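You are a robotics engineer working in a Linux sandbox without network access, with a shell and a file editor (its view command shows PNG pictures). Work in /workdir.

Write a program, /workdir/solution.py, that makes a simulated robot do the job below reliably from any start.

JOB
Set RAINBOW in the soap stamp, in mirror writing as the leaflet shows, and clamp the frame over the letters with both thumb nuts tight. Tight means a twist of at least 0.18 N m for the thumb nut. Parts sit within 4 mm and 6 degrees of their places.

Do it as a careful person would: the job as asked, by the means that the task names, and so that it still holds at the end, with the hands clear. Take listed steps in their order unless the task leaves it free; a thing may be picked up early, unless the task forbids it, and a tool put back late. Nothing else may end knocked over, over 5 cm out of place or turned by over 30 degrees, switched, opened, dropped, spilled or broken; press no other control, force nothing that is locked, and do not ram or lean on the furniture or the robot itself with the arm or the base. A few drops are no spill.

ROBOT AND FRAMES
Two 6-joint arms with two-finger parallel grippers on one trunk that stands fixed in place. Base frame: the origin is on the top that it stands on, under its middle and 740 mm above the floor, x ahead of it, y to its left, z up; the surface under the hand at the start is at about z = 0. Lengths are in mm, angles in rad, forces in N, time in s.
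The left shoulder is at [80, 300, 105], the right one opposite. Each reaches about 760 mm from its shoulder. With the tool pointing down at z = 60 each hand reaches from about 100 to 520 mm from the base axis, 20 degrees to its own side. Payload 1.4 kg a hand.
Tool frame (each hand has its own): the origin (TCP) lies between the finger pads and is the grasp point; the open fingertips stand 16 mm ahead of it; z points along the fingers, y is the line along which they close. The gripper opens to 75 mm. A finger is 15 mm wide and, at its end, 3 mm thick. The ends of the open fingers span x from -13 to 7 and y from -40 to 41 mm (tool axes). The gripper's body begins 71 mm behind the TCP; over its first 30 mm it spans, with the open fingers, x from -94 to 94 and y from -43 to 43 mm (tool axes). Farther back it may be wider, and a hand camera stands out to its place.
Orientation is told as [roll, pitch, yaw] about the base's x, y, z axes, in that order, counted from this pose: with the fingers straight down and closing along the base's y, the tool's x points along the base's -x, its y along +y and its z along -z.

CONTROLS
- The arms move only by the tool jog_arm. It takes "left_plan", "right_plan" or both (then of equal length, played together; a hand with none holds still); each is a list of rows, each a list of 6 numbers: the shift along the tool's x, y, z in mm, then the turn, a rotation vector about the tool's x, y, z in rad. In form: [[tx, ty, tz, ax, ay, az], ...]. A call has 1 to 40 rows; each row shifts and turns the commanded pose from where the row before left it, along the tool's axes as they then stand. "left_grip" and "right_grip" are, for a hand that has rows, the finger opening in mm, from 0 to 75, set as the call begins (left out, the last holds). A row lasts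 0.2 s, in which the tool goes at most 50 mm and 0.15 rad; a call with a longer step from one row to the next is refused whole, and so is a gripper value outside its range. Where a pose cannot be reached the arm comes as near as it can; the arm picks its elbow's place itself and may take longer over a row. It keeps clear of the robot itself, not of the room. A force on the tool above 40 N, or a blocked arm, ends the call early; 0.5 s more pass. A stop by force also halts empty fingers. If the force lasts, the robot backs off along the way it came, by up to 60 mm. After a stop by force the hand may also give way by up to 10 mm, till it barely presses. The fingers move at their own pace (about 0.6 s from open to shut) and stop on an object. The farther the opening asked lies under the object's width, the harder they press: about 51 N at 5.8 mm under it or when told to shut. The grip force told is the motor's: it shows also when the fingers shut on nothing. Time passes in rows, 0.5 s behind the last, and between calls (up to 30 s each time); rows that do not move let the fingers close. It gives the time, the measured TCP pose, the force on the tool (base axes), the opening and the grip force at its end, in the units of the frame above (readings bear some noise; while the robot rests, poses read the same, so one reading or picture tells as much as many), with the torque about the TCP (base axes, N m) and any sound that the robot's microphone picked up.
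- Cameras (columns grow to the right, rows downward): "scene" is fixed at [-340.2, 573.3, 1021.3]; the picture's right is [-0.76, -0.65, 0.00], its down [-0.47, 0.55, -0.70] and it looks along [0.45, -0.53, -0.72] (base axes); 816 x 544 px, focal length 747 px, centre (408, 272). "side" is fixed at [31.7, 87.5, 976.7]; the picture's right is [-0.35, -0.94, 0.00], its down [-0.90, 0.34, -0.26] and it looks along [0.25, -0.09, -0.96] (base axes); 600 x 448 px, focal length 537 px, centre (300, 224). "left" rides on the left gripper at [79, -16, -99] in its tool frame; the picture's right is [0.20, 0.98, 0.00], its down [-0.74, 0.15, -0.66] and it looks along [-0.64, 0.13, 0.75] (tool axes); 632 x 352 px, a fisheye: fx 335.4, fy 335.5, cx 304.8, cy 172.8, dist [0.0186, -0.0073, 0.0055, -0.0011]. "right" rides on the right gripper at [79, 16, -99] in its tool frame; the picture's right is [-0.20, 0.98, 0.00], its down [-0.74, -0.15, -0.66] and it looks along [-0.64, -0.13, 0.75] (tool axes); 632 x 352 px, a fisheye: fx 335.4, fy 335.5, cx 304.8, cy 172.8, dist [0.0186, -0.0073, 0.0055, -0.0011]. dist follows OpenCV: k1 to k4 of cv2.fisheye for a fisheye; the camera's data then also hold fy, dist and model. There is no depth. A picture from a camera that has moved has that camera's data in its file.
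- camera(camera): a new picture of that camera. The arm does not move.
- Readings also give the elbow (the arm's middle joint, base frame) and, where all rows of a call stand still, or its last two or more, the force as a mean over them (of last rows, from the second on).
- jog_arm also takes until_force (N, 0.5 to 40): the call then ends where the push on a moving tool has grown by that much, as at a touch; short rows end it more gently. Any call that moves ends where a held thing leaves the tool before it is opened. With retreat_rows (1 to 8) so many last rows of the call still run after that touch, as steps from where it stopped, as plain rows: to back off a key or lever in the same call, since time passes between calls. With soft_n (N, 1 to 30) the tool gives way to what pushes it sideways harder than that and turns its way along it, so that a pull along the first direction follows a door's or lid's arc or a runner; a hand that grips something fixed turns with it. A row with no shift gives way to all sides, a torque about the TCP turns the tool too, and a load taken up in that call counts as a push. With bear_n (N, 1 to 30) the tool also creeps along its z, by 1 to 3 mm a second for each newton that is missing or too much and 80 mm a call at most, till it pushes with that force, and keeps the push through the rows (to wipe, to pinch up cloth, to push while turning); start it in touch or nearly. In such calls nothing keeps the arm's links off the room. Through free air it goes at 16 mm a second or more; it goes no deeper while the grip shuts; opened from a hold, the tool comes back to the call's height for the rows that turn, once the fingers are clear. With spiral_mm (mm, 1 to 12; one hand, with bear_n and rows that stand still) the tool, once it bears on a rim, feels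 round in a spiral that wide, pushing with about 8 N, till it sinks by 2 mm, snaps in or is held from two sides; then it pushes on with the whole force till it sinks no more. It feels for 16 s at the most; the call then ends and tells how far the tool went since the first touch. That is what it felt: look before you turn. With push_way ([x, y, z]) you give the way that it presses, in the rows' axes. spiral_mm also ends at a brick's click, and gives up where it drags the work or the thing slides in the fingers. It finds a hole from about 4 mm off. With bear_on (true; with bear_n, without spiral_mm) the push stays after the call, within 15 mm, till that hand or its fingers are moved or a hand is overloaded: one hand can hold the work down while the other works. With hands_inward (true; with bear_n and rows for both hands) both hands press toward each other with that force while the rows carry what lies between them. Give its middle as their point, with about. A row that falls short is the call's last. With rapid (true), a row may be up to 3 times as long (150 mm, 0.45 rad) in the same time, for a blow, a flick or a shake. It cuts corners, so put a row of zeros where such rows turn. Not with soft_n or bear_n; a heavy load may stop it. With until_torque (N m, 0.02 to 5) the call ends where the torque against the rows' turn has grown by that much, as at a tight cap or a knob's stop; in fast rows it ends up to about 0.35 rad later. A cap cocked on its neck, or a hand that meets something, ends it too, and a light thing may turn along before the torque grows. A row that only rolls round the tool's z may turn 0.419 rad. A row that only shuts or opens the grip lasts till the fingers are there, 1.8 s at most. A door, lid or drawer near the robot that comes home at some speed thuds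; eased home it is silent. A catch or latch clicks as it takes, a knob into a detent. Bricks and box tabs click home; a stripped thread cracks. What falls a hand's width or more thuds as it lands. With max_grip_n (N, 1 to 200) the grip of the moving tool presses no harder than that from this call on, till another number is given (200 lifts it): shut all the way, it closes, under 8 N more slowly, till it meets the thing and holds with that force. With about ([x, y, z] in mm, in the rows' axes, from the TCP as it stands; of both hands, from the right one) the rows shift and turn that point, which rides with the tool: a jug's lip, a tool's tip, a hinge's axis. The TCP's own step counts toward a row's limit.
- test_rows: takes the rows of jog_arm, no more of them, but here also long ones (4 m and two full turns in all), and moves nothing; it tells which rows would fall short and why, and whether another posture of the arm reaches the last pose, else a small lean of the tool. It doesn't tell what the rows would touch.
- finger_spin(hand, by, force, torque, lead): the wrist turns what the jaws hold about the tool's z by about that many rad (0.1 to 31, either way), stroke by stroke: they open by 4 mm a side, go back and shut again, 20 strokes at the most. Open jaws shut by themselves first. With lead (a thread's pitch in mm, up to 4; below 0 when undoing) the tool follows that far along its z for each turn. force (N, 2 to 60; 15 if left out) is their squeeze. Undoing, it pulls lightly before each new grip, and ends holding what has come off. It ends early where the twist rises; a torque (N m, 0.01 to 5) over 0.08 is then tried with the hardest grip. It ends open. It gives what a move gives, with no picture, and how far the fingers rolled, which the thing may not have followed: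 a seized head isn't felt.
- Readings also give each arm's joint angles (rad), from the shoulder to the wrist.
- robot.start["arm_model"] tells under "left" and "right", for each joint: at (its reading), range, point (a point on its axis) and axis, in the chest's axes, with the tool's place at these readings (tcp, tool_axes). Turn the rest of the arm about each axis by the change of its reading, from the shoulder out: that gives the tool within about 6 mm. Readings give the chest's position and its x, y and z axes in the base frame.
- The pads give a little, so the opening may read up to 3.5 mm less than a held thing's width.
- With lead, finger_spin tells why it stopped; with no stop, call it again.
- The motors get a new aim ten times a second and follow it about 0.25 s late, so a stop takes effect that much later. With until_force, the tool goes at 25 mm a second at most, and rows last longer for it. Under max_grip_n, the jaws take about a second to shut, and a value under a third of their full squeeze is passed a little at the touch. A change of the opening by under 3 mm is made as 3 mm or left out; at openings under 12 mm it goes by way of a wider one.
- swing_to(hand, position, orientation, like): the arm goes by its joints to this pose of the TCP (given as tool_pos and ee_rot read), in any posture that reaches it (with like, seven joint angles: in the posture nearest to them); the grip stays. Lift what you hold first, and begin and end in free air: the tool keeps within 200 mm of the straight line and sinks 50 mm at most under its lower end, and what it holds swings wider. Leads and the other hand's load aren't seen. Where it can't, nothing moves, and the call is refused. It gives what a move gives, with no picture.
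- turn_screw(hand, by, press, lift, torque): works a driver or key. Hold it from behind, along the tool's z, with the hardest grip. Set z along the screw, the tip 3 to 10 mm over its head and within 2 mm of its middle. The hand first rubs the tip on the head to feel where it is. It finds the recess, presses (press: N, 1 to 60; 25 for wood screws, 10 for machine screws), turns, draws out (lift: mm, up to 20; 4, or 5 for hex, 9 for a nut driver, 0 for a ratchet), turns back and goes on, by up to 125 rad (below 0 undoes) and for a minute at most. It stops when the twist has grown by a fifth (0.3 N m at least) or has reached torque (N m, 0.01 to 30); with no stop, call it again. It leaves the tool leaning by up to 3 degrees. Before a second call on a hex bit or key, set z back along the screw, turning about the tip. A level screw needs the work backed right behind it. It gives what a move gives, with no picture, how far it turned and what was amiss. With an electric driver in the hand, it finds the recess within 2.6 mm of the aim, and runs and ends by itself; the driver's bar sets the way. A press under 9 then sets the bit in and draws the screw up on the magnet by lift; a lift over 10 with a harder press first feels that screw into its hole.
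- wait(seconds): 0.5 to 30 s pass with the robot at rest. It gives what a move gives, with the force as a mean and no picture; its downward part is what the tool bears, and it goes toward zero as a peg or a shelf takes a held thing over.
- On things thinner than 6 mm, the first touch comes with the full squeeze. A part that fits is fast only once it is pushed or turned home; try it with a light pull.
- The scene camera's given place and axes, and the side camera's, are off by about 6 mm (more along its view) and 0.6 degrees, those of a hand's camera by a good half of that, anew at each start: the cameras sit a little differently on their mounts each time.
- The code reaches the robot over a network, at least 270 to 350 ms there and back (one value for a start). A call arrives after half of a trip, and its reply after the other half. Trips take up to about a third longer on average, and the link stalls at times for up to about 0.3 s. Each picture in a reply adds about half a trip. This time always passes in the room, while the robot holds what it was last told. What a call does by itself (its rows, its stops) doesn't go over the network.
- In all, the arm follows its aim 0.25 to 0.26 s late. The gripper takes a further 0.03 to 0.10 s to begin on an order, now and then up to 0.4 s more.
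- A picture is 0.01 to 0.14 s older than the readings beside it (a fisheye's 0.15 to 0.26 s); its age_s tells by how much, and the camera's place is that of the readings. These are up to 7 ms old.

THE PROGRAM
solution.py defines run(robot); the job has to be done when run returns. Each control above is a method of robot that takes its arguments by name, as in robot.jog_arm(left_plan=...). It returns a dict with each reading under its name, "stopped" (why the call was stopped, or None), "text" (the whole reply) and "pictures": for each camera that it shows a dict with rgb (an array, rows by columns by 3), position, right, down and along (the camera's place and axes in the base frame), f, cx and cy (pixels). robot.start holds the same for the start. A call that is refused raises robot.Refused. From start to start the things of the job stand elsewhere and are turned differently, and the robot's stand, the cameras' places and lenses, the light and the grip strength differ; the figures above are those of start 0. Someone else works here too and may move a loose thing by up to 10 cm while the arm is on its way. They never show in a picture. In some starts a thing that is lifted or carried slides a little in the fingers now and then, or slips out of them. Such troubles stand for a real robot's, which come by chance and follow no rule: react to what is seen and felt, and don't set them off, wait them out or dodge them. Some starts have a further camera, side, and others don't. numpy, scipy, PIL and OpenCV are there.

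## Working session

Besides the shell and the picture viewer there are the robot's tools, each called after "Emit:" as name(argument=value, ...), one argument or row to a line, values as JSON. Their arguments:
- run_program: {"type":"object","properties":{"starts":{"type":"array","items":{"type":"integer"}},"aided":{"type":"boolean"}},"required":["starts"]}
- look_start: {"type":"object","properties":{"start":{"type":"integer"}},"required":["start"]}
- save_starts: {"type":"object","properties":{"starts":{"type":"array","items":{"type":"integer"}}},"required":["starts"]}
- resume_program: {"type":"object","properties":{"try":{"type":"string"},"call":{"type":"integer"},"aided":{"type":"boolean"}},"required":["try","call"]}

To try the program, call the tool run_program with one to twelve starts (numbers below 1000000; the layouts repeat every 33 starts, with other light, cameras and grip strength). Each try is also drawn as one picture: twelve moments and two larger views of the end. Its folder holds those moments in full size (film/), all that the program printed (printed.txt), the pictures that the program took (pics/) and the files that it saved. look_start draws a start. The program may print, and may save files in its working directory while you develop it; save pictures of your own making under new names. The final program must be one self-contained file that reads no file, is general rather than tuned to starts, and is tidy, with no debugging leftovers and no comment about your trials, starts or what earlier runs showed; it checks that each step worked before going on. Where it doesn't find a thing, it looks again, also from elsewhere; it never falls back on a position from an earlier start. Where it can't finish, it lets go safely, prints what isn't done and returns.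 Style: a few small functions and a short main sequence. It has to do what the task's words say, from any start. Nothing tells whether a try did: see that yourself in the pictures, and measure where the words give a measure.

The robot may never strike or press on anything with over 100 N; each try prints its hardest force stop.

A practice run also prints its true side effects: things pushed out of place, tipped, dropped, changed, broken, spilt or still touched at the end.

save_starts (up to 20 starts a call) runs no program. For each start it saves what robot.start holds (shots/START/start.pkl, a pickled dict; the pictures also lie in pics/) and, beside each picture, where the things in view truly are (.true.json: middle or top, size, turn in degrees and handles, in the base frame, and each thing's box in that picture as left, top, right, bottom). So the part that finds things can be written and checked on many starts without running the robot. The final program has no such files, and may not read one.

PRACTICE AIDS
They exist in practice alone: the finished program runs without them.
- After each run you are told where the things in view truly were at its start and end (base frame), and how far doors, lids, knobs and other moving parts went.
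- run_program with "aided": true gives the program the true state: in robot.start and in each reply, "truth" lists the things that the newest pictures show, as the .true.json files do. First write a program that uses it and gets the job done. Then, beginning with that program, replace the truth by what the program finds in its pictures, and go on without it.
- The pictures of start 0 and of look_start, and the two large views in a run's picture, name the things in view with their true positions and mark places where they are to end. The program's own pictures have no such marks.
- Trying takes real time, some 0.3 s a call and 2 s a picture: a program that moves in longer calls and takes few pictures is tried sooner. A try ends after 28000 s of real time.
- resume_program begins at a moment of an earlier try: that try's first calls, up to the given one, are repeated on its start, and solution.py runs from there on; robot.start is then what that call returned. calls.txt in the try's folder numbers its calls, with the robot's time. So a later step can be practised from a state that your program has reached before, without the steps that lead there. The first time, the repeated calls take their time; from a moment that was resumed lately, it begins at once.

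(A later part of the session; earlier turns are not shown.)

```bash
cd /workdir; cat src/a_geo.py src/b_shape.py
```

```text
import functools

import cv2
import numpy as np
from scipy import ndimage
from scipy.spatial import ConvexHull
from scipy.spatial.transform import Rotation

X, Y, Z = np.eye(3)
DEG = np.pi / 180


# ---------------------------------------------------------------- geometry

def pose(place=(0, 0, 0), turn=(0, 0, 0)):
    """4x4 poses from places and rotation vectors; leading axes broadcast."""
    place, turn = np.broadcast_arrays(np.asarray(place, float), np.asarray(turn, float))
    out = np.zeros(place.shape[:-1] + (4, 4))
    out[..., :3, :3] = Rotation.from_rotvec(turn.reshape(-1, 3).copy()).as_matrix().reshape(turn.shape + (3,))
    out[..., :3, 3], out[..., 3, 3] = place, 1
    return out


def turn(axis, angle):
    return pose(turn=np.multiply.outer(angle, axis))


def twist(six):
    return pose(six[..., :3], six[..., 3:])


def untwist(m):
    return np.concatenate([m[..., :3, 3], Rotation.from_matrix(m[..., :3, :3]).as_rotvec()], -1)


def grid(*axes):
    return np.stack(np.meshgrid(*axes, indexing="ij"), -1).reshape(-1, len(axes)).astype(float)


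def carry(m, points):
    return points @ np.swapaxes(m[..., :3, :3], -1, -2) + m[..., None, :3, 3]


def between(a, b, steps):
    """Poses on the straight way from a (left out) to b."""
    return a @ twist(np.linspace(0, 1, steps + 1)[1:, None] * untwist(inv(a) @ b))


def alike(a, b, distance, angle):
    change = untwist(inv(a) @ b)
    return norm(change[:3]) < distance and norm(change[3:]) < angle


inv, norm = np.linalg.inv, np.linalg.norm
DOWN = turn(Y, np.pi)


# ---------------------------------------------------------------- kinematics

LINKS = pose([(0, 0, 0), (20, 0, 0), (0, 0, 264), (-60, 0, 245), (0, 0, 74), (0, 0, 0), (44, 0, 166.25)])
AXES = [Z, Y, Y, Y, X, Z]
LOW, HIGH = np.array([(-2.5, -1.536, 0.35, -1.536, -1.536, -2.059), (2.5, 2.059, 3.054, 1.536, 1.536, 2.059)])


def forward(q, joints=6):
    """The tool's pose in the arm's own frame, or that of one of its links."""
    m = np.eye(4)
    for i in range(joints):
        m = m @ LINKS[i] @ turn(AXES[i], q[..., i])
    return m @ LINKS[joints]


def inverse(m):
    """The joint angles for poses in the arm's own frame, elbow up."""
    x, y, z = np.moveaxis((m @ inv(LINKS[6]))[..., :3, 3], -1, 0)
    swing = np.arctan2(y, x)
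    r = turn(Z, -swing) @ m
    pitch = np.arctan2(r[..., 0, 2], r[..., 2, 2]) % (2 * np.pi)
    out, up = np.hypot(x, y) - 20 - 74 * np.sin(pitch), z - 74 * np.cos(pitch)
    upper, fore = 264, np.hypot(60, 245)
    bend = np.arccos(np.clip((out ** 2 + up ** 2 - upper ** 2 - fore ** 2) / (2 * upper * fore), -1, 1))
    shoulder = np.arctan2(out, up) - np.arctan2(fore * np.sin(bend), upper + fore * np.cos(bend))
    elbow = bend + np.arctan2(60, 245)
    return np.stack([swing, shoulder, elbow, pitch - shoulder - elbow,
                     np.arcsin(np.clip(-r[..., 1, 2], -1, 1)), np.arctan2(r[..., 1, 0], r[..., 1, 1])], -1)


# ---------------------------------------------------------------- shapes

def box(x, y, low, high):
    return grid((-x / 2, x / 2), (-y / 2, y / 2), (low, high))


def disc(radius, low, high, x=0, sides=16):
    angle, z = grid(np.arange(sides) * 2 * np.pi / sides, (low, high)).T
    return np.c_[x + radius * np.cos(angle), radius * np.sin(angle), z]


def unit(v):
    return v / (norm(v, axis=-1, keepdims=True) + 1e-12)


def depth(solid, points):
    """How far points lie outside a convex solid that is given by its planes."""
    return (points @ solid[:, :3].T + solid[:, 3]).max(-1)


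def edge_samples(corners, step):
    """Rows of (point, tangent, normal of one face, normal of the other) along a convex solid's edges."""
    hull, rows = ConvexHull(corners), []
    for i, j in ((i, j) for i, near in enumerate(hull.neighbors) for j in near if i < j):
        left, right = hull.equations[[i, j], :3]
        a, b = corners[np.intersect1d(*hull.simplices[[i, j]])]
        count = max(1, round(norm(b - a) / step)) if left @ right < 0.999 else 0
        rows += [(a + (b - a) * (k + 0.75) / (count + 0.5), unit(b - a), left, right) for k in range(count)]
    return np.array(rows)


def face_samples(corners, step):
    """Rows of (point, normal) spread evenly over a convex solid."""
    hull = ConvexHull(corners)
    a, b, c = np.swapaxes(corners[hull.simplices], 0, 1)
    share = np.cumsum(np.r_[0, norm(np.cross(b - a, c - a), axis=1) / 2 / step ** 2])
    n = np.arange(0.5, share[-1])
    face, part = np.divmod(np.interp(n, share, np.arange(len(share))), 1)
    k, u, v = face.astype(int), np.sqrt(part)[:, None], (n * 0.618 % 1)[:, None]
    return np.stack([a[k] + u * (b[k] - a[k] + v * (c[k] - b[k])), hull.equations[k, :3]], 1)


class Shape:
    """A rigid body of convex parts. `patches` paint the faces inside them in another colour."""

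    def __init__(self, colour, parts, step, holes=(), patches=(), rests=(np.eye(4),)):
        planes = lambda corners: np.unique(ConvexHull(corners).equations.round(6), axis=0)
        self.colour, self.parts, self.step, self.corners = colour, parts, step, np.vstack(parts)
        self.solids = [planes(part) for part in parts]
        self.middle = (self.corners.min(0) + self.corners.max(0)) / 2
        self.radius = norm(self.corners - self.middle, axis=1).max()
        self.skin = self.exposed([face_samples(part, step) for part in parts])
        self.outline = edge_samples(self.corners, step * 1.5)
        self.edges = self.exposed([edge_samples(part, min(step / 2, 4)) for part in parts])
        for hole in holes:
            rim = edge_samples(hole, 3)
            rim[:, 2:] = np.where(abs(rim[:, 2:, 2:]) > 0.9, rim[:, 2:], 0)
            self.edges = np.vstack([self.edges, rim[rim[:, 2:, 2].any(1)]])
        self.paint = np.full(len(self.skin), COLOURS.index(colour))
        for other, patch in patches:
            self.paint[depth(planes(patch), self.skin[:, 0]) < 0.1] = COLOURS.index(other)
        self.pale = np.isin(self.paint, [COLOURS.index("white"), COLOURS.index("wood")])
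        self.rests = np.array([pose(-Z * carry(rest, self.corners)[:, 2].min()) @ rest for rest in rests])

    def exposed(self, samples):
        """Drops the samples of each part that touch another part."""
        return np.vstack([rows[np.all([(depth(solid, rows[:, 0]) > 0.05) | (i == j)
                                       for j, solid in enumerate(self.solids)], 0)] for i, rows in enumerate(samples)])


HUES = dict(red=(0.37, 0.275), orange=(0.235, 0.335), yellow=(0.075, 0.37), green=(-0.235, 0.18), teal=(-0.21, -0.06),
            blue=(-0.08, -0.21), purple=(0.12, -0.11), brass=(0.14, 0.32), wood=(0.06, 0.135), grey=(0, 0.035))
WOOD = np.float32([125, 98, 68])
COLOURS = [*HUES, "white", "black", "beech"]

LETTERS = dict(R=("red", 13), A=("orange", 14), I=("yellow", 10), N=("green", 14), B=("teal", 13), O=("blue", 14),
               W=("purple", 17))
TALL, FLOOR, DECK, POCKET, STUD, STUD_TOP = 29, 17, 22, 98, 88, 40


def block_shape(colour, width):
    rests = [np.eye(4), turn(X, np.pi)] + [turn(axis, side * angle * DEG) for axis, angle in ((Y, 90), (X, 100))
                                           for side in (1, -1)]
    return Shape(colour, [box(width, 20, 6, TALL), box(width, 28, 0, 6)], 3.6, rests=rests,
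                 patches=[("white", box(20, 22, TALL, TALL + 1))])


@functools.cache
def fingers(opening):
    """Both fingers in the tool's frame, from their cross-sections."""
    cuts = [(16, (-5, 4.2), (0, 2.2)), (8, (-13, 5.8), (0, 4.2)), (-10.4, (-29.3, 5.8), (0.9, 7.6)),
            (-50.4, (-65.3, 5.8), (3.4, 24.2))]
    cuts = [grid(x, y, [z]) + Y * opening / 2 for z, x, y in cuts]
    shape = Shape("black", [np.vstack(pair) * (1, side, 1) for pair in zip(cuts, cuts[1:]) for side in (1, -1)], 6)
    shape.outline = shape.edges = shape.edges[shape.edges[:, 0, 2] > -42]
    return shape


@functools.cache
def hand_points(opening):
    """Points on the hand's outside in the tool's frame: fingers, their carriers, body, camera and wrist."""
    parts = [box(96, opening + 80, -72, -52) - 42 * X, box(102, 94, -101, -72) - 43 * X,
             box(34, 66, -125, -86) + 80 * X, disc(38, -250, -101, -44, 8)]
    parts = fingers(opening).parts + parts
    return np.vstack(parts + [edge_samples(part, np.interp(part[:, 2].min(), (-70, -10), (25, 3)))[:, 0] for part in parts])


Shape.kind = property(lambda s: "frame" if s is FRAME else "nut" if s is NUT else "block")
HAND_HULL = hand_points(34)[ConvexHull(hand_points(34)).vertices]
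WINDOW = box(99, 21.7, 0, 8)
STAMP = Shape("white", [box(210, 44, 0, DECK)] + [disc(2.7, DECK, STUD_TOP, x, 8) for x in (-STUD, STUD)], 11,
              holes=[box(POCKET, 29.2, FLOOR, DECK)])
FRAME = Shape("black", [box(204, 40, 0, 8)], 9, holes=[WINDOW], patches=[("wood", WINDOW)])
NUT = Shape("brass", [disc(12.5, 0, 12)], 3.6, patches=[("black", disc(2.5, 0, 12))])
RACK = Shape("beech", [box(216, 44, 0, 12)], 11)
PALM = Shape("black", [box(102, 150, -101, -54) - 43 * X], 40)
TRUNK = Shape("black", [disc(50, 0, 90), disc(30, 90, 600)], 60)
FOOT = Shape("black", [box(76, 204, 0, 4), disc(48, 4, 150)], 40)
```

```bash
cd /workdir; cat src/c_view.py src/d_arm.py
```

```text
# ---------------------------------------------------------------- pictures

def hue(rgb):
    r, g, b = np.moveaxis(rgb / (rgb.sum(-1, keepdims=True) + 6), -1, 0)
    return np.stack([(r - g) / 2 ** 0.5, (r + g - 2 * b) / 6 ** 0.5], -1)


def ramp(value, start, end):
    return np.clip((value - start) / (end - start), 0, 1)


def colour_maps(rgb, cast):
    """For each of COLOURS, how well each pixel fits it. The wooden top, of about the hue `cast`, is the white balance."""
    rgb = cv2.GaussianBlur(rgb, (0, 0), 0.6)
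    glare = ramp(rgb[..., 0], 238, 248) * ramp(rgb[..., 1] - rgb[..., 2], 20, 35)
    wood = np.float32((norm(hue(rgb) - cast, axis=-1) < 0.04) & (rgb.sum(-1) > 110))[..., None]
    mean = ((rgb * wood).sum((0, 1)) + 1000 * WOOD) / (wood.sum() + 1000)
    top = (cv2.blur(rgb * wood, (91, 91)) + 0.05 * mean) / (cv2.blur(wood, (91, 91))[..., None] + 0.05)
    tint, light = hue(rgb * WOOD / mean), rgb.sum(-1) / top.sum(-1)
    centres = dict(HUES, wood=hue(top * WOOD / mean))
    far = np.array([((tint - np.float32(centre)) ** 2).sum(-1) for centre in centres.values()])
    maps = np.exp((far.min(0) - far) / 0.0015)
    maps = dict(zip(HUES, maps / maps.sum(0)))
    maps["yellow"], maps["brass"] = (np.maximum(maps[one] + 0.6 * maps[other], glare)
                                     for one, other in (("yellow", "brass"), ("brass", "yellow")))
    pale = maps["wood"] * ramp(light, 1.5, 1.9)
    maps["wood"] = maps["wood"] - pale
    maps["white"] = cv2.morphologyEx(maps["grey"] * ramp(light, 0.7, 1.1) + pale, cv2.MORPH_CLOSE, np.ones((3, 3)))
    maps["black"] = (maps["grey"] + maps["wood"] * ramp(light, 0.5, 0.35)) * ramp(light, 1.15, 0.85)
    maps["beech"] = maps["wood"] * ramp(light, 1.05, 1.2)
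    return np.float32(list(maps.values()))


CONTRASTS = np.float32([(0.58, 0.58, 0.58), (1.4, -1.4, 0), (0.8, 0.8, -1.6)]).T


def line_maps(rgb):
    """For each of eight directions, how near each pixel is to a clear edge that runs that way (0 to 1)."""
    level = cv2.GaussianBlur(rgb, (0, 0), 0.9) @ CONTRASTS
    down, right = np.gradient(level, axis=(0, 1)) / np.sqrt(level[..., :1].clip(0) + 30)
    doubled = ((down - 1j * right) ** 2).sum(-1)
    strength, maps = np.minimum(np.sqrt(abs(doubled)) * 1.2, 1) ** 2, []
    for angle in np.arange(8) * np.pi / 4:
        near = np.float32(strength * np.exp(3 * np.cos(np.angle(doubled) - angle) - 3))
        for _ in range(8):
            near = np.maximum(near, 0.75 * cv2.dilate(near, None))
        maps.append(cv2.GaussianBlur(near, (0, 0), 1))
    return np.array(maps)


def camera_pose(picture):
    axes = np.transpose([picture["right"], picture["down"], picture["along"]])
    return pose(picture["position"], Rotation.from_matrix(axes).as_rotvec())


class View:
    """A fisheye picture. place(x) is the camera's pose for the estimator's state x."""

    def __init__(self, picture, place, cast):
        self.rgb, self.place = np.float32(picture["rgb"]), place
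        self.focal = np.array([picture["f"], picture["fy"]])
        self.centre, self.bend = np.array([picture["cx"], picture["cy"]]), picture["dist"]
        self.maps, self.lines = colour_maps(self.rgb, cast), line_maps(self.rgb)
        self.rays = self.pixel_rays()
        self.free = np.pad(np.full(np.subtract(self.rays.shape[:2], 2), 1e4, np.float32), 1)
        self.layers, self.seen = {}, set()
        self.focus(None)

    def stretch(self, angle):
        return angle * np.polyval([*self.bend[::-1], 1], angle ** 2)

    def project(self, points):
        off = np.hypot(points[..., :1], points[..., 1:2]) + 1e-9
        return points[..., :2] * (self.stretch(np.arctan2(off, points[..., 2:])) / off) * self.focal + self.centre

    def pixel_rays(self):
        """The line of sight of every second pixel."""
        flat = (np.stack(np.indices(self.rgb.shape[:2])[::-1, ::2, ::2], -1) + 0.5 - self.centre) / self.focal
        angles = np.linspace(0, 1.5, 400)
        angle = np.interp(norm(flat, axis=-1, keepdims=True), self.stretch(angles), angles)
        return np.float32(np.concatenate([unit(flat) * np.sin(angle), np.cos(angle)], -1))

    def pixels(self, points):
        """Rows and columns of points in the camera's frame, and whether nothing known hides them."""
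        at = (self.project(points) + 0.5).astype(int)
        row, column = at[..., 1].clip(0, self.rgb.shape[0] - 1), at[..., 0].clip(0, self.rgb.shape[1] - 1)
        return row, column, np.einsum("...i,...i", points, points) < self.near[row // 2, column // 2] ** 2

    def sample(self, at):
        flat = np.float32(at).reshape(len(at), -1, 2)
        return cv2.remap(self.rgb, flat, None, cv2.INTER_LINEAR).reshape(at.shape[:-1] + (3,))

    def draw(self, key, shape, place, margin):
        """Notes how far away a shape, grown by the margin, stands in each pixel."""
        layer = self.layers[key] = self.free.copy()
        for part, solid in zip(shape.parts, shape.solids):
            corners = carry(place, part)
            middle = corners.mean(0)
            sine = (norm(corners - middle, axis=1).max() + 2 * margin) / norm(middle)
            cone = self.rays @ unit(middle) > (np.sqrt(1 - sine ** 2) if sine < 1 else -1)
            hit = first_hit(solid @ inv(place) - (0, 0, 0, margin), np.zeros(3), self.rays[cone])
            layer[cone] = np.minimum(layer[cone], hit)

    def focus(self, key, shaded=False):
        """From now on, everything drawn but this counts as hiding what lies behind it.
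        In the hand's shade, pale faces may look like wood."""
        self.dull = 0.85 * shaded * self.maps[[COLOURS.index(name) for name in ("wood", "grey", "white")]].sum(0).clip(0, 1)
        self.near = np.min([self.free] + [layer for other, layer in self.layers.items() if other is not key], 0)


def first_hit(solid, eye, rays):
    """After how many of its lengths each ray from the eye enters a convex solid; inf if never."""
    rate = rays @ solid[:, :3].T + 1e-12
    cross = -(solid[:, :3] @ eye + solid[:, 3]) / rate
    enter, leave = np.where(rate < 0, cross, 0).max(1), np.where(rate > 0, cross, np.inf).min(1)
    return np.where(enter < leave, enter, np.inf)


def faces(eye, points, normals):
    return eye @ normals.T - (points * normals).sum(1)


def match(view, shape, poses):
    """For poses in the camera's frame: how well the shape's colours fill its outline and stop there (-1 to 1),
    and the share of it that is in sight."""
    eye = inv(poses)[:, :3, 3]
    points, normals = np.swapaxes(shape.skin, 0, 1)
    facing = faces(eye, points, normals).clip(0)
    row, column, clear = view.pixels(carry(poses, points))
    seen = facing * clear
    fill = np.maximum(view.maps[shape.paint, row, column], shape.pale * view.dull[row, column])
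    inside = (seen * fill).sum(1) / (seen.sum(1) + 1e-6)
    points, _, left, right = np.swapaxes(shape.outline, 0, 1)
    row, column, clear = view.pixels(carry(poses, points + (left + right) * shape.step * 0.5))
    brink = clear * (faces(eye, points, left) * faces(eye, points, right) < 0)
    outside = (brink * view.maps[COLOURS.index(shape.colour), row, column]).sum(1) / (brink.sum(1) + 1)
    return inside - outside, seen.sum(1) / (facing.sum(1) + 1e-6)


def showing(edges, eye):
    """Which edges face the eye; blunt ones show only as part of the outline."""
    points, _, left, right = np.swapaxes(edges, 0, 1)
    one, other = faces(eye, points, left) > 0, faces(eye, points, right) > 0
    return np.where((left * right).sum(1) > 0.6, one != other, one | other)


def merit(view, shape, poses):
    """How well both the colours and the edges of a shape fit at these poses in the camera's frame."""
    fit, share = match(view, shape, poses)
    edges = shape.edges[::1 + len(shape.edges) // 160]
    points = carry(poses, edges[:, 0])
    way = view.project(carry(poses, edges[:, 0] + edges[:, 1])) - view.project(points)
    slant = np.round(np.arctan2(way[..., 1], way[..., 0]) * 8 / np.pi).astype(int) % 8
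    row, column, clear = view.pixels(points)
    shown = clear * showing(edges, inv(poses)[:, :3, 3])
    return (fit + (shown * view.lines[slant, row, column]).sum(1) / (shown.sum(1) + 5)) * share ** 0.25 / 2


def climb(view, shape, poses, vary, to_camera=np.eye(4), rounds=11, count=90):
    """The best fitting pose near the given ones, and its worth; vary(poses, random numbers) makes new ones."""
    for i in range(rounds + 1):
        worth = merit(view, shape, to_camera @ poses)
        best = poses[np.argsort(-worth)[:6]]
        poses = np.vstack([best, vary(best[np.arange(count) % len(best)], RANDOM.normal(0, 0.76 ** i, (count, 6)))])
    return best[0], worth.max()


def nudge(poses, six, shape):
    """Shifts poses and turns them about the shape's middle, in the axes that they are given in."""
    middles = carry(poses, shape.middle[None])[..., 0, :]
    return pose(middles + six[..., :3], six[..., 3:]) @ pose(-middles) @ poses


def resting(shape, spots, count):
    """Random resting poses with the shape's middle over one of the spots; it stands upright in many."""
    rests = shape.rests[RANDOM.integers(-2, len(shape.rests), count).clip(0)]
    turns = np.outer(RANDOM.uniform(-np.pi, np.pi, count), Z)
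    centred = pose(-carry(rests, shape.middle[None])[:, 0] * (1, 1, 0)) @ rests
    return pose(spots[RANDOM.integers(len(spots), size=count)], turns) @ centred


def search(view, camera, shape, spots):
    """The best fitting resting poses of a shape over the given spots of the top, with their worth."""
    to_camera, found = inv(camera), []
    shows = cv2.blur(view.maps[COLOURS.index(shape.colour)], (int(shape.step * 3),) * 2) > 0.4
    shows &= cv2.blur(view.maps[COLOURS.index("wood")], (int(shape.radius + 60),) * 2) > 0.15
    row, column, clear = view.pixels(carry(to_camera, spots + Z * shape.middle[2]))
    spots = spots[shows[row, column] & clear]
    if len(spots) < 3:
        return found
    poses = resting(shape, spots, 500 * int(np.clip(len(spots) / 20, 3, 12)))
    fit, share = np.hstack([match(view, shape, to_camera @ some) for some in np.split(poses, len(poses) // 500)])
    worth = fit * np.sqrt(share)
    poses = poses[np.argsort(-worth)][:(worth > 0.25).sum()]
    steps = shape.step * np.array([1, 1, 0, 0, 0, 1.5 / shape.radius])
    while len(poses) and len(found) < 4:
        middles, upright = carry(poses, shape.middle[None])[:, 0], poses[:, 2, 2] > 0.9
        close = (norm(middles - middles[0], axis=1) < max(25, shape.radius * 0.4)) & (upright == upright[0])
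        found.append(climb(view, shape, poses[close][:200], lambda m, six: nudge(m, six * steps, shape), to_camera))
        poses = poses[~close]
    return sorted(found, key=lambda item: -item[1])


def visible_edges(view, shape, place, height):
    """Points and tangents of the edges that show with the shape at this place in the camera's frame.
    height(points) tells how far its points lie over the top, which hides the lowest edges."""
    eye = inv(place)[:3, 3]
    points, tangents = shape.edges[:, 0], shape.edges[:, 1]
    keep = showing(shape.edges, eye) & (height(points) > 2.5) & view.pixels(carry(place, points))[2]
    for solid in shape.solids:
        keep &= first_hit(solid + (0, 0, 0, 0.3), eye, points - eye) > 1
    return points[keep], tangents[keep]


def edge_offsets(view, at, across, reach):
    """How far from each pixel, along its normal, the nearest clear edge lies, and how strong it is."""
    offsets = np.arange(-reach - 1.5, reach + 1.6, 0.5)
    along = np.multiply.outer([-1.2, 0, 1.2], across[:, ::-1] * (1, -1))
    strips = view.sample(at[:, None, None] + offsets[:, None, None] * across[:, None, None] + along.swapaxes(0, 1)[:, None])
    level = strips.mean(2) @ CONTRASTS
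    slope = level[:, 3:-1] - level[:, 1:-3] + (level[:, 4:] - level[:, :-4]) / 2
    strength = norm(slope, axis=-1) / np.sqrt(level[:, 2:-2, 0] + 30)
    before, here, after, offsets = strength[:, :-2], strength[:, 1:-1], strength[:, 2:], offsets[3:-3]
    peak = here * ((here >= before) & (here > after))
    best = np.arange(len(at)), (np.minimum(peak, 3 + peak / 5) * np.exp(-(offsets / reach) ** 2)).argmax(1)
    fine = (before - after)[best] / ((before + after - 2 * here)[best] - 1e-9)
    return offsets[best[1]] + fine.clip(-1, 1) / 4, peak[best]


def edge_terms(view, shape, place, points, tangents, reach):
    """The normal equations for the twist that lays these edge points on the picture's edges, and the share
    of them that lie on one."""
    at = view.project(carry(place, points))
    across = unit(view.project(carry(place, points + tangents * 0.1)) - at)[:, ::-1] * (-1, 1)
    offset, strength = edge_offsets(view, at, across, reach)
    rate = ((view.project(carry(place @ twist(np.eye(6) * 1e-3), points)) - at) * across).sum(-1) * 1e3
    weight = (strength / 2 - 0.3).clip(0, 1) / (1 + (3 * offset / reach) ** 2)
    weight *= 2 * min(1, 40 / (weight.sum() + 1e-9))
    return rate * weight @ rate.T, rate @ (weight * offset), np.mean((strength > 1) & (abs(offset) < 0.9))


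RANDOM = np.random.default_rng(0)


# ---------------------------------------------------------------- belief and arms

class Trouble(Exception):
    """A step did not work out."""


class Belief:
    """One Gaussian over all that is not known exactly (a Kalman filter), in parts of six numbers."""

    def __init__(self):
        self.x, self.cov = np.zeros(0), np.zeros((0, 0))

    def add(self, sigma, mean=0):
        self.x, self.cov = np.pad(self.x, (0, 6)), np.pad(self.cov, (0, 6))
        part = slice(len(self.x) - 6, len(self.x))
        self.reset(part, sigma)
        self.x[part] = mean
        return part

    def reset(self, part, sigma, keep=0.0):
        self.x[part] *= keep
        self.cov[part] *= keep
        self.cov[:, part] *= keep
        self.cov[part, part] += (1 - keep ** 2) * np.diag(np.square(sigma))

    def loosen(self, part, sigma):
        self.cov[part, part] += np.diag(np.square(sigma))

    def linearise(self, place, x):
        places = place(x + np.eye(len(x) + 1, len(x)) * 1e-4)
        return places[-1], untwist(inv(places[-1]) @ places[:-1]).T * 1e4

    def weigh(self, x, rate, firmness, pull):
        """The state and covariance after a measurement with these normal equations, linearised at x,
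        and how surprising it is."""
        spread = rate @ self.cov @ rate.T
        mix = inv(np.eye(6) + firmness @ spread)
        push, gain = mix @ (pull + firmness @ rate @ (x - self.x)), self.cov @ rate.T
        cov = self.cov - gain @ mix @ firmness @ gain.T
        return self.x + gain @ push, (cov + cov.T) / 2, push @ spread @ push


FRICTION = np.array([9, 19, 18, 19, 20, 16]) * 1e-3    # how far each joint trails its aim
BACKLASH = np.array([3.5, 1.7, 0, 2.6, 2.6, 1.7]) * 1e-3
SAG = np.array([0, 2, 1, 0, 0, 0]) * 1e-3
JITTER = np.array([1.3, 1.3, 1.3, 2, 2, 2]) * 1e-3


class Arm:
    """Moves an arm by its true pose: the readings, corrected by errors that the belief learns from pictures."""

    def __init__(self, robot, side, belief):
        self.robot, self.side, self.belief = robot, side, belief
        self.sign = 1 if side == "right" else -1
        self.mirror = np.array([self.sign, 1, 1, 1, self.sign, self.sign])
        self.base = pose((60, -300 * self.sign, 105))
        self.offsets = belief.add(np.array([0.5, 0.7, 0.9, 3, 2.5, 3.5]) * DEG, np.array([0, 0.4, 0.3, 0, 0, 0]) * DEG)
        self.footing = belief.add([1.5, 2, 2.5, 0.008, 0.01, 0.004], [-2, 0, 4, 0, -DEG, 0])
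        self.lens = belief.add([2.5, 2.5, 4.5, 0.005, 0.005, 0.005])
        self.jitter = belief.add(JITTER)
        self.aim, self.adrift, self.held, self.casts = None, True, None, []
        self.read(robot.start)
        self.first, self.mount = self.q, inv(self.base @ forward(self.q)) @ camera_pose(robot.start["pictures"][side])

    def read(self, reply):
        self.reply, self.opening = reply, reply[self.side + "_opening"]
        turned = Rotation.from_euler("xyz", reply[self.side + "_ee_rot"]).as_rotvec()
        self.locate(pose(reply[self.side + "_tool_pos"], turned) @ DOWN)

    def locate(self, reading):
        q = inverse(inv(self.base) @ reading)
        self.aim = q if self.aim is None else self.aim
        self.q = q - BACKLASH * np.tanh((self.aim - q) / 0.006)

    def origin(self, x):
        """The arm's own frame. Whatever the joints' offsets, the tool starts near where it is read."""
        read, shifted = (forward(self.first + offsets)[..., :3, 3] for offsets in (0, x[..., self.offsets]))
        return self.base @ pose(read) @ twist(x[..., self.footing]) @ pose(-shifted)

    def tool(self, q=None, x=None):
        q, x = self.q if q is None else q, self.belief.x if x is None else x
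        return self.origin(x) @ forward(q + x[..., self.offsets] + x[..., self.jitter])

    def pose(self, x=None):
        return self.tool(x=x)

    def solve(self, places):
        x = self.belief.x
        return inverse(inv(self.origin(x)) @ places) - x[self.offsets] - x[self.jitter]

    def leeway(self, q):
        """How far joint angles stay within their limits, with room for the aim to lead them."""
        return np.minimum(q - LOW, HIGH - q).min(-1) - 0.05

    def raised(self, places, heights):
        """Joint angles for poses lifted straight up; the tool leans outward where the wrist needs that."""
        places = pose(np.multiply.outer(heights, Z)) @ places
        for _ in range(10):
            q = self.solve(places)
            over = np.maximum(q[..., 3] - HIGH[3] + 0.05, 0)[..., None]
            if over.max() < 0.005:
                break
            lean = np.stack([np.sin(q[..., 0]), -np.cos(q[..., 0]), 0 * q[..., 0]], -1) * np.minimum(over * 0.4, 0.15)
            places = pose(places[..., :3, 3], lean) @ pose(-places[..., :3, 3]) @ places
        return q

    def rows(self, aims):
        """Rows for jog_arm that lead through these joint aims. Each makes up for the rounding of the one before."""
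        aims = np.vstack([self.aim, aims])
        counts = np.ceil(abs(np.diff(aims, axis=0)) @ (0.55, 0.55, 0.5, 0.3, 0.25, 0.1) / 0.045
                         + 1e-6).clip(np.ceil(abs(np.diff(aims, axis=0)).sum(1) / 0.145))
        places = forward(np.vstack([aims[:1]] + [np.linspace(a, b, int(n) + 1)[1:] for a, b, n in zip(aims, aims[1:], counts)]))
        rows, sent = [], places[0]
        for place in places[1:]:
            rows.append([round(float(value), 1 if i < 3 else 4) for i, value in enumerate(untwist(inv(sent) @ place))])
            sent = sent @ twist(np.array(rows[-1]))
        self.aim = inverse(sent)
        return rows

    def play(self, aims, rest=2, grip=None, **options):
        aims = np.clip(aims, LOW + 0.003, HIGH - 0.003)
        rows = self.rows(aims) + [[0] * 6] * rest
        if grip is not None:
            options[self.side + "_grip"] = float(np.clip(grip, 0, 75))
        for i in range(0, len(rows), 40):
            reply = self.robot.jog_arm(**{self.side + "_plan": rows[i:i + 40]}, **options)
            if reply["stopped"] or "short by" in reply["text"]:
                self.resume(reply)
                raise Trouble(f"the {self.side} arm was stopped: {reply['stopped'] or 'out of reach'}")
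        self.read(reply)

    def resume(self, reply):
        """Takes up a reply after which the arm's aim is known only roughly."""
        self.aim, self.adrift = None, True
        self.read(reply)

    def realign(self):
        """In free air: sets the aim to a known value again."""
        q, s = np.clip(self.q, LOW + 0.03, HIGH - 0.03), self.sign
        place = self.base @ forward(q)
        reply = self.robot.swing_to(hand=self.side, position=place[:3, 3].tolist(),
                                    orientation=Rotation.from_matrix((place @ DOWN)[:3, :3]).as_euler("xyz").tolist(),
                                    like=[s * q[0], q[1], 0, q[2], q[3], np.pi / 2 + s * q[4], s * q[5]])
        self.aim, self.adrift = q, False
        self.read(reply)

    def follow(self, path, **options):
        """Leads the joints along a path, with each aim ahead of it by the joint's friction."""
        lead, aims, band = self.aim + SAG - self.q, [], FRICTION + BACKLASH
        for before, q in zip(np.vstack([self.q, path]), path):
            lead = np.clip(lead + 15 * (q - before), -band, band)
            aims.append(q + lead - SAG)
        self.play(aims, **options)

    def glide(self, *places, step=4, **options):
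        """Moves the tool in straight lines through the poses, about step mm a row."""
        ways = [between(a, b, 1 + int(norm(untwist(inv(a) @ b) * (1, 1, 1, 60, 60, 60)) / step))
                for a, b in zip((self.tool(), *places), places)]
        self.follow(self.raised(np.vstack(ways), 0), **options)

    def settle(self, place):
        """In free air: corrects each joint's aim, by way of its friction, until the tool rests at a pose."""
        goal, band = self.raised(place, 0), FRICTION + BACKLASH
        for _ in range(4):
            miss, lead = goal - self.q, self.aim + SAG - self.q
            if alike(self.tool(), self.tool(goal), 0.8, 0.008):
                break
            lead = np.sign(miss) * np.maximum(np.sign(miss) * lead, 0.9 * band)
            self.play([np.where(abs(miss) > 0.0015, self.q + 0.8 * miss + lead - SAG, self.aim)])

    def grip(self, opening, force=200):
        """Sets the fingers; the arm stops pressing on anything."""
        self.follow([self.q], rest=5, grip=opening, max_grip_n=force)

    def view(self):
        picture = self.robot.camera(camera=self.side)["pictures"][self.side]
        self.locate(camera_pose(picture) @ inv(self.mount))
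        self.belief.reset(self.jitter, JITTER, keep=0.6)
        self.casts.append(np.median(hue(np.float32(picture["rgb"][:120])), axis=(0, 1)))
        q = self.q
        return View(picture, lambda x: self.tool(q, x) @ self.mount @ twist(x[..., self.lens]), np.median(self.casts, axis=0))
```

```bash
cd /workdir; cat src/e_world.py src/f_plan.py src/g_grasp.py
```

```text
# ---------------------------------------------------------------- things and looking

STROKES = dict(    # the letters that have a right way up, seen from above; a face spans -10 to 10 both ways
    R=[(6, -7), (6, 6), (3, 7), (-2, 7), (-5, 5), (-5, 2), (-2, 0), (6, -0.5), (-1, -0.5), (-5.5, -7)],
    A=[(-6, -6.5), (0, 6.5), (6, -6.5), (4.3, -2.7), (-4.3, -2.7)],
    B=[(6, 0.6), (-3, 0.6), (-5, 3.5), (-3, 6.5), (4, 7), (6, 5.5), (6, -5.5), (3, -7), (-3, -6.7), (-6, -3.5), (-3, 0.6)],
    W=[(-7, 6.3), (-3.6, -6.5), (0, 2.5), (3.6, -6.5), (7, 6.3)])
LOOSE, FLAT = np.array([40, 40, 2, 0.08, 0.08, 0.5]), np.array([40, 40, 0.3, 0.003, 0.003, 0.5])
IN_HAND = np.array([1.2, 0.3, 1.2, 0.01, 0.03, 0.01])
STANDING = np.array([3, 3, 1, 0.006, 0.006, 0.12])
SEATS = dict(block=([2, 3, 0.2, 0.004, 0.06, 0.04], [4, 1.8, 2, 0.1, 0.1, 0.15]),
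             frame=([1.5, 1.5, 4, 0.04, 0.03, 0.01], [2.5, 2.5, 2.5, 0.08, 0.03, 0.05]),
             nut=([1, 1, 4, 0.02, 0.02, 0], [2.5, 2.5, 2.5, 0.2, 0.2, 4]))
SHIFT = np.array([40, 40, 0, 0, 0, 1])
FARTHEST = np.array([14, 14, 14, 0.3, 0.3, 0.3])
PROVEN = 0.66    # a thing that has fitted this well is no longer searched for
HALF_TURN = turn(Z, np.pi)


class Thing:
    """Something on the top or in a hand. It is `sure` while the pictures show it where it is thought to be."""

    def __init__(self, name, shape, belief, sigma=LOOSE):
        self.name, self.shape, self.belief, self.sigma = name, shape, belief, sigma
        self.part = belief.add(sigma)
        self.anchor, self.holder, self.sure, self.worth, self.upright = None, None, False, 0, 0
        self.grasp, self.grudge = None, 0

    def put(self, anchor, sigma, holder=None):
        self.anchor, self.holder = anchor, holder
        self.belief.reset(self.part, sigma)

    def local(self, x=None):
        return nudge(self.anchor, (self.belief.x if x is None else x)[..., self.part], self.shape)

    def pose(self, x=None):
        return self.holder.pose(x) @ self.local(x) if self.holder else self.local(x)

    def middle(self):
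        return carry(self.pose(), self.shape.middle[None])[0]


def track(view, thing, least=0.45, shaded=False):
    """Fits a thing near where it is thought to be and updates the belief.
    Tells whether it is there, or None if too little of it is in sight."""
    belief, shape = thing.belief, thing.shape
    relative = lambda x: inv(view.place(x)) @ thing.pose(x)
    x = belief.x
    place, rate = belief.linearise(relative, x)
    view.focus(thing, shaded)
    if match(view, shape, place[None])[1] < 0.15:
        return None
    root = np.linalg.cholesky(inv(inv(rate @ belief.cov @ rate.T + np.eye(6) * 1e-9) + np.diag(FARTHEST ** -2)))
    guesses = place @ twist(RANDOM.normal(size=(400, 6)) @ root.T * np.linspace(0, 1.6, 400)[:, None])
    found, _ = climb(view, shape, guesses, lambda m, six: m @ twist(six @ root.T * 0.6))
    coarse = np.diag(np.repeat([1, shape.radius ** 2 / 9], 3))
    for reach in (0, 0, 3.5, 3, 2, 2):
        if reach:
            points, tangents = visible_edges(view, shape, place, lambda p: carry(thing.pose(x), p)[:, 2])
            if len(points) < 20:
                return None
            firmness, pull, support = edge_terms(view, shape, place, points, tangents, reach)
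        else:
            firmness, pull = coarse, coarse @ untwist(inv(place) @ found)
        x, cov, surprise = belief.weigh(x, rate, firmness, pull)
        place, rate = belief.linearise(relative, x)
    (fit,), (share,) = match(view, shape, place[None])
    note("track", view, thing, place, points, least, fit=fit, share=share, support=support, surprise=surprise)
    if fit < 0.3 or support < least or surprise > 30:
        return False if share > 0.5 else None
    belief.x, belief.cov = x, cov
    thing.worth = max(thing.worth - 0.03 * share * (thing.worth < PROVEN), merit(view, shape, place[None])[0])
    return True


def read_letter(view, block):
    """Gathers evidence on which way up a block's letter stands, and turns its pose round if need be."""
    place = inv(view.place(block.belief.x)) @ block.pose()
    face = grid(np.linspace(-8, 8, 13), np.linspace(-8.5, 8.5, 17))
    points = np.c_[face * (LETTERS[block.name][1] / 20, 1), np.full(len(face), TALL)]
    points = carry(place, points + grid((-0.8, 0, 0.8), (-0.8, 0, 0.8), [0])[:, None])
    if unit(place[:3, 3]) @ place[:3, 2] > -0.3 or view.pixels(points)[2].mean() < 0.95:
        return
    strokes = np.array(STROKES[block.name])
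    ink = np.linspace(strokes[:-1], strokes[1:], 12).reshape(-1, 2)
    drawn = np.exp(-norm((face[:, None] - ink) * (1, 1.4), axis=-1).min(1) ** 2 / 5)
    likeness = np.corrcoef(-view.sample(view.project(points)).sum(-1), [drawn, drawn[::-1]])[:-2, -2:].max(0)
    block.upright += (likeness[0] - likeness[1]) * (200 / norm(place[:3, 3])) ** 2
    note("letter", view, block, place, upright=block.upright)
    if block.upright < 0:
        block.anchor, block.upright = block.anchor @ HALF_TURN, -block.upright


class World:
    def __init__(self, robot):
        self.robot, self.belief = robot, Belief()
        self.arms = [Arm(robot, side, self.belief) for side in ("right", "left")]
        make = lambda name, shape, sigma=LOOSE: Thing(name, shape, self.belief, sigma)
        self.stamp, self.rack = make("stamp", STAMP, FLAT), make("rack", RACK, FLAT * (1, 1, 5, 5, 5, 1))
        self.frame = make("frame", FRAME, LOOSE * (1, 1, 0.5, 0.15, 0.15, 1))
        self.blocks = [make(letter, block_shape(*LETTERS[letter])) for letter in LETTERS]
        self.nuts = [make(f"nut {i}", NUT, LOOSE * (1, 1, 0.5, 0.25, 0.25, 0)) for i in (1, 2)]
        self.things = [self.stamp, self.frame, *self.blocks, *self.nuts, self.rack]
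        for arm in self.arms:
            arm.jaws = make("fingers", fingers(75))
            arm.jaws.put(np.eye(4), [0.1, 0.1, 0.1, 0, 0, 0], arm)
        self.own = [(TRUNK, pose(-30 * X))] + [(FOOT, pose(arm.base[:3, 3] * (1, 1, 0))) for arm in self.arms]
        self.spots = np.stack(np.meshgrid(np.arange(-60, 640, 4.0), np.arange(-680, 680, 4), 0, indexing="ij"), -1)[:, :, 0]
        self.votes, self.room = np.zeros(self.spots.shape[:2]), np.full(self.spots.shape[:2], 40.0)

    def standing(self):
        return [thing for thing in self.things if thing.anchor is not None and thing.holder not in self.arms]

    def draw(self, view, things):
        to_camera = inv(view.place(self.belief.x))
        for thing in things:
            view.layers.pop(thing, None)
            if thing.sure:
                view.draw(thing, thing.shape, to_camera @ thing.pose(), 1)

    def look(self, arm, *wanted):
        """Takes a picture with a hand camera, updates all that it shows and searches it for what is missing.
        Returns the view; its `seen` holds the things that were recognised."""
        view = arm.view()
        for thing in wanted:
            self.belief.loosen(thing.part, IN_HAND if thing.holder in self.arms else np.minimum(thing.sigma, SHIFT / thing.shape.radius))
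        if not arm.jaws.sure and arm.opening > 74:
            arm.jaws.sure = track(view, arm.jaws)
        for i, (shape, place) in enumerate(self.own + [(fingers(round(arm.opening)), arm.tool()), (PALM, arm.tool())]):
            view.draw(i, shape, inv(view.place(self.belief.x)) @ place, 1.2)
        self.draw(view, self.things)
        for thing in sorted(self.things, key=lambda thing: (not thing.sure, not thing.holder in self.arms, thing.shape.radius < 60)):
            there = None
            near = thing.sure and not thing.holder and norm(thing.middle() - view.place(self.belief.x)[:3, 3]) < 320
            if near or thing.sure and thing in wanted:
                there = track(view, thing, shaded=thing in wanted)
            if there is False and thing is not self.stamp and not thing.holder:
                thing.sure, thing.worth = False, 0
            if thing.worth < PROVEN and not thing.holder and self.seek(view, thing):
                there = thing.sure = True
            self.draw(view, [thing] * (there is not None))
            if there:
                view.seen.add(thing)
                if thing.name in STROKES:
                    read_letter(view, thing)
        note("look", view, self, arm, wanted, view.seen)
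        return view

    def seek(self, view, thing):
        """Searches the top near a camera for a thing."""
        camera, spots = view.place(self.belief.x), self.spots.reshape(-1, 3)
        spots = spots[norm(spots - camera[:3, 3], axis=1) < 380]
        for base, top in ((self.stamp, DECK - 2), (self.rack, 11)):
            if base.sure and thing not in (self.stamp, self.rack):
                spots[depth(base.shape.solids[0], carry(inv(base.pose()), spots + 6 * Z)) < 0, 2] = top
        before = thing.anchor, self.belief.x.copy(), self.belief.cov.copy()
        view.focus(thing)
        for place, worth in search(view, camera, thing.shape, spots):
            note("lead", thing, place, worth)
            if worth > max(0.45, thing.worth + 0.03) and match(view, thing.shape, (inv(camera) @ place)[None])[1] > 0.7:
                thing.put(place if place[0, 1] >= 0 else place @ HALF_TURN, thing.sigma)
                if track(view, thing, 0.6):
                    thing.upright = 0
                    return True
                thing.anchor, self.belief.x, self.belief.cov = before[0], before[1].copy(), before[2].copy()
        return False

    def chart(self, views):
        """Maps how far each spot of the top is from clutter, which is wherever the pictures do not show it bare."""
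        for view in views:
            self.draw(view, self.things)
            view.focus(None)
            row, column, clear = view.pixels(carry(inv(view.place(self.belief.x)), self.spots))
            self.votes += clear * (view.maps[COLOURS.index("wood"), row, column] - 0.4)
        for thing in self.standing():
            local = carry(inv(thing.pose()), self.spots + Z * thing.middle()[2])
            self.votes[depth(thing.shape.solids[0], local) < (18 if thing is self.stamp else 8)] = 9
        clutter = ndimage.binary_opening(self.votes < 0, np.ones((3, 3)))
        self.room = 4 * (ndimage.distance_transform_edt(~clutter) - ndimage.distance_transform_edt(clutter))
        note("chart", self)


# ---------------------------------------------------------------- moving clear of things

HOME = np.array([0, -0.1, 1.7, 1.3, 0, 0])
FOLDED = np.array([-0.5, -0.8, 2.6, 0.2, 0, 0])
NEAR, FAR = (-0.4, 1.95, 1.45, 0), (0.1, 1.55, 1.3, 0)
SWEEP = np.array([(0.6, *FAR, 1.5), (0.6, *FAR, 0), (1.0, *FAR, -0.8), (1.2, *FAR, 0.8), (1.5, *NEAR, 1.5), (1.4, *NEAR, 0),
                  (0.8, *NEAR, -0.8), (0, *NEAR, -1.5), (-0.2, *NEAR, 0.8), (-0.8, *NEAR, 0.4), (-0.3, *FAR, 0)])


def gaps(world, points, skip=()):
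    """How far each set of points (the last axis but one) stays from everything that stands on the top.
    Clutter counts as 55 mm high, and broad clutter as a steep slope."""
    cells = ((points[..., :2] - world.spots[0, 0, :2]) / 4).round().astype(int).clip(0, np.subtract(world.room.shape, 1))
    room, height = world.room[cells[..., 0], cells[..., 1]], points[..., 2]
    out = np.maximum(room, np.minimum(height - 55, (height + 2 * room) / 2.3)).min(-1).clip(None, 40)
    low, high = points[..., :2].min((0, 1), initial=1e3), points[..., :2].max((0, 1), initial=-1e3)
    for shape, place in world.own + [(thing.shape, thing.pose()) for thing in world.standing() if thing not in skip]:
        if np.any(abs(place[:2, 3] - (low + high) / 2) > (high - low) / 2 + shape.radius + 40):
            continue
        local = carry(inv(place), points)
        near = (abs(local - shape.middle) < np.ptp(shape.corners, axis=0) / 2 + 40).all(-1)
        gap = np.full(near.shape, 40.0)
        gap[near] = np.min([depth(solid, local[near]) for solid in shape.solids], 0)
        out = np.minimum(out, gap.min(-1))
    return out


def clearance(world, arm, q, opening, load=None, skip=()):
    """The least room around the hand, and the points `load` that it carries, at each set of joint angles."""
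    points = hand_points(2 * round(opening / 2))
    placed = carry(arm.tool(q), points if load is None else np.vstack([points, load]))
    return np.minimum(gaps(world, placed, skip), placed[..., :len(points), 2][..., points[:, 2] < 0].min(-1))


def load_points(arm):
    return carry(arm.held.local(), arm.held.shape.outline[:, 0]) if arm.held else None


def rise(arm, q, height):
    """The joint path straight up until the tool is at least this high."""
    place = arm.tool(q)
    climb = max(height - place[2, 3], 0)
    return arm.raised(place, np.linspace(0, climb, 1 + int(np.ceil(climb / 10))))


def route(world, arm, goal, opening):
    """The clearest of a few joint paths to the goal: up, across (if need be drawn in) and down."""
    options = []
    for drawn_in in (False, True):
        for height in (0, 80, 110, 140):
            up, down = rise(arm, arm.q, height), rise(arm, goal, height)[::-1]
            stops = [up[-1]] + [(up[-1] + down[0]) / 2 * (0.8, 0, 0, 0, 0, 1) + HOME] * drawn_in + [down[0]]
            across = np.vstack([np.linspace(a, b, 2 + int(abs(b - a).sum() / 0.14))[1:] for a, b in zip(stops, stops[1:])])
            path = np.vstack([up, across, down])
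            room = clearance(world, arm, path, opening, load_points(arm))
            low = carry(arm.tool(across), hand_points(0) if not arm.held else load_points(arm))[..., 2].min()
            worth = min(room[len(up):len(up) + len(across)].min(), low - 20, room.min() + 15, 15)
            options.append((worth - 100 * (arm.leeway(path[1:]).min() < -0.02), -len(path), len(options), path[1:]))
            if options[-1][0] >= 15:
                return options[-1][-1]
    return max(options)[-1]


def travel(world, arm, goal, opening=None):
    """Takes an arm to the goal's joint angles; the other arm is folded away first."""
    for other in world.arms:
        if other is not arm and abs(other.q - folded(other)).max() > 0.1 and abs(goal - folded(arm)).max() > 0:
            travel(world, other, folded(other))
    if arm.adrift:
        arm.follow(rise(arm, arm.q, 95))
        arm.realign()
    path = route(world, arm, goal, max(arm.opening, opening or 0))
    arm.follow(path, grip=opening, rest=3)


def folded(arm):
    return FOLDED * arm.mirror


def viewpoints(world, thing, arms):
    """Ways (arm, joint angles) to look at a thing from over it, the most convenient first."""
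    yaw, height = grid(np.arange(0, 360, 20) * DEG, (85, 115)).T
    options = []
    for arm in arms:
        q = arm.raised(pose(thing.middle() * (1, 1, 0), np.outer(yaw, Z)) @ DOWN, height)
        worth = np.minimum(clearance(world, arm, q, 60), 25) - 3 * abs(q[:, 5]) - abs(q - arm.q).max(1) + height / 30
        worth += 20 * (arm.tool(q)[:, 2, 2] ** 2 - 1) - norm(thing.middle() - arm.base[:3, 3]) / 60
        options += [(w, arm, angles) for w, angles, ok in zip(worth, q, arm.leeway(q) > 0) if ok and w > -15]
    return [option[1:] for option in sorted(options, key=lambda option: -option[0])]


def inspect(world, thing, arms, tries=3):
    """Looks at a thing from over where it is thought to be, from other sides if that fails."""
    used = []
    for arm, q in viewpoints(world, thing, arms):
        if len(used) < tries and all(arm is not other or abs(q[5] - roll) > 0.9 for other, roll in used):
            used.append((arm, q[5]))
            travel(world, arm, q, 60)
            if thing in world.look(arm, thing).seen:
                return True
    return False


def sweep(world, arm, until=None):
    """Looks over an arm's half of the top. The many views of the same things also calibrate the arm."""
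    views = []
    for q in SWEEP * arm.mirror + RANDOM.normal(0, 0.1 * bool(until), SWEEP.shape) * (1, 0, 0, 0, 0, 3):
        if until and until.sure:
            break
        travel(world, arm, q, 14 if arm.jaws.sure else 75)
        views.append(world.look(arm))
    world.chart(views)


def find(world, thing):
    """Makes sure where a thing is: looks where it was last, then all over the top."""
    if not thing.sure and thing.anchor is not None:
        inspect(world, thing, world.arms)
    for arm in world.arms * 2:
        if not thing.sure:
            sweep(world, arm, thing)
    if not thing.sure:
        raise Trouble(f"{thing.name} is nowhere to be seen")


def fold(world):
    for arm in world.arms:
        if abs(arm.q - folded(arm)).max() > 0.1:
            travel(world, arm, folded(arm))


# ---------------------------------------------------------------- choosing grasps

SLACK = 14    # how much wider than a thing the fingers open


@functools.cache
def grasps(shape):
    """The ways to hold a shape: the tool's poses in its frame, the widths between the fingers, and their costs."""
    if shape is NUT:
        height, ways = 8, grid(np.arange(0, 360, 20), (-20, -10, 0, 10, 20), [0], [0])
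    elif shape is FRAME:
        height, ways = 8, grid((0, 180), (-30, -15, 0, 15, 30), [0], [0])
    else:
        height, ways = 21, grid((0, 90, 180, 270), np.arange(-180, 180, 15), (-5.5, -3.5, -1.5, 1, 3.5), (0, 3.5))
    yaw, pitch, aside, back = ways.T
    tools = pose(Z * height, np.outer(yaw * DEG, Z)) @ turn(Y, pitch * DEG) @ DOWN @ pose(np.c_[aside, 0 * back, -10 - back])
    widths = np.ptp(tools[:, :3, 1] @ shape.parts[0].T, axis=1).round()
    tips = [carry(tool, fingers(width).edges[:, 0]) for tool, width in zip(tools, widths)]
    free = np.min([depth(solid, np.array(tips)) for solid in shape.solids], (0, 2)) > -1
    free &= abs(aside) < np.ptp(tools[:, :3, 0] @ shape.parts[0].T, axis=1) / 2 - 1.2
    return tools[free], widths[free], (abs(aside + 0.5) / 8 + back / 5)[free]


def efforts(world, thing, places, base=0.0, slacks=(SLACK,)):
    """How awkward it is to hold a thing, by [place, arm, grasp], on top of `base`; inf where it can't be done.
    The room around the hand is checked, for the best of them, with the fingers open by each of the slacks."""
    tools, widths, _ = grasps(thing.shape)
    total = np.where(-places[:, 2, :3] @ tools[:, :3, 2].T > 0.62, 0, np.inf)[:, None] + np.zeros((2, 1)) + base
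    for a, arm in enumerate(world.arms):
        p, g = np.nonzero(total[:, a] < np.inf)
        held = places[p] @ tools[g]
        q = arm.solve(held)
        lowest = (held[:, 2] @ np.c_[HAND_HULL, np.ones(len(HAND_HULL))].T).min(1)
        cost = 3 * np.hypot(*held[:, 2, :2].T) + 8 * (0.2 - arm.leeway(q)).clip(0) + abs(q[:, 5]) / 10
        total[p, a, g] += np.where((arm.leeway(q) > 0) & (lowest > 0.5), cost, np.inf)
        if slacks:
            best = np.argsort(total[p, a, g])[:500]
            room = np.full(len(p), -1.0)
            for width in np.unique(widths[g[best]]):
                some = best[(widths[g[best]] == width) & (total[p[best], a, g[best]] < np.inf)]
                room[some] = np.min([gaps(world, carry(held[some], hand_points(max(width + slack, 0))), [thing])
                                     for slack in slacks], 0)
            total[p, a, g] += np.where(room > 0.8, 5 / room.clip(0.8), np.inf)
    return total


def free_places(world, thing):
    """Poses in which to set a thing down on the open top, where it then comes to rest, and what they cost."""
    spots = grid(np.arange(110, 380, 15), np.arange(-255, 260, 15), [0])
    cone = np.vstack([disc(r, z, z)[::2] for r, z in ((0, 5), (20, 5), (40, 5), (75, 45), (110, 80))])
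    worth = gaps(world, spots[:, None] + cone, [thing]).clip(None, 15) - abs(spots[:, 1]) / 30 + RANDOM.normal(0, 1, len(spots))
    chosen = []
    for _ in range(5):
        chosen.append(spots[worth.argmax()])
        worth[norm(spots - chosen[-1], axis=1) < 70] = -99
    shape, upright = thing.shape, thing.pose()[2, 2] > 0.8
    tilts = pose(turn=np.array([(0, 0, 0)] if upright else [(0, 0, 0), (0, 15, 0), (0, -15, 0), (25, 0, 0), (-25, 0, 0)]) * DEG)
    rests = np.repeat(shape.rests[:1] if upright else shape.rests, len(tilts), 0)
    tilted = rests @ np.tile(tilts, (len(rests) // len(tilts), 1, 1))
    tilted[:, 2, 3] -= carry(tilted, shape.corners)[..., 2].min(1)
    over = pose(np.array(chosen)[:, None], np.outer(np.arange(0, 360, 30) * DEG, Z)).reshape(-1, 1, 4, 4)
    places, rests = (over @ tilted).reshape(-1, 4, 4), (over @ rests).reshape(-1, 4, 4)
    room = gaps(world, carry(rests, shape.outline[:, 0]), [thing])
    return places, rests, np.where(room > 10, 30 / room.clip(10), np.inf) + norm(places - rests, axis=(1, 2)).clip(0, 2)


def parking(world, arm):
    """Where an arm can set down what it holds."""
    places, _, cost = free_places(world, arm.held)
    base = np.full((len(places), 2, len(grasps(arm.held.shape)[0])), np.inf)
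    base[:, world.arms.index(arm), arm.held.grasp] = cost
    return places[efforts(world, arm.held, places, base).min((1, 2)).argmin()]


def plan(world, thing, goals, steepest):
    """The arm and grasp with which to take a thing, and the pose to bring it to: one of the goals (then with True)
    or else a place from which it can be taken better. At a goal the tool leans by no more than `steepest`."""
    tools, widths, costs = grasps(thing.shape)
    start = efforts(world, thing, thing.pose()[None], costs + thing.grudge)
    finish = efforts(world, thing, goals, np.where(-tools[:, 2, 2] > np.cos(steepest), 0, np.inf), (-6, SLACK))
    direct = start + 2 * finish
    least = (costs + 2 * finish.min(0)).min()
    if direct.min() < least + 4.5:
        total, places = direct, goals
    else:
        places, rests, cost = free_places(world, thing)
        then = efforts(world, thing, rests, costs + 2 * finish.min(0), ()).min((1, 2))
        then = np.minimum(then, least + 20 - 8 * rests[:, 2, 2])
        total = efforts(world, thing, places, start + (cost + then + 1)[:, None, None])
        if direct.min() <= total.min():
            total, places = direct, goals
    if total.min() == np.inf:
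        raise Trouble(f"no way to take {thing.name}")
    p, a, g = np.unravel_index(total.argmin(), total.shape)
    note("plan", thing.name, world.arms[a].side, g, "direct" if places is goals else places[p][:3, 3].round(), cost=total.min().round(1),
         direct=direct.min().round(1), least=least.round(1), tool=tools[g][:3].T[2:].round(1).tolist())
    return world.arms[a], g, places[p], places is goals
```

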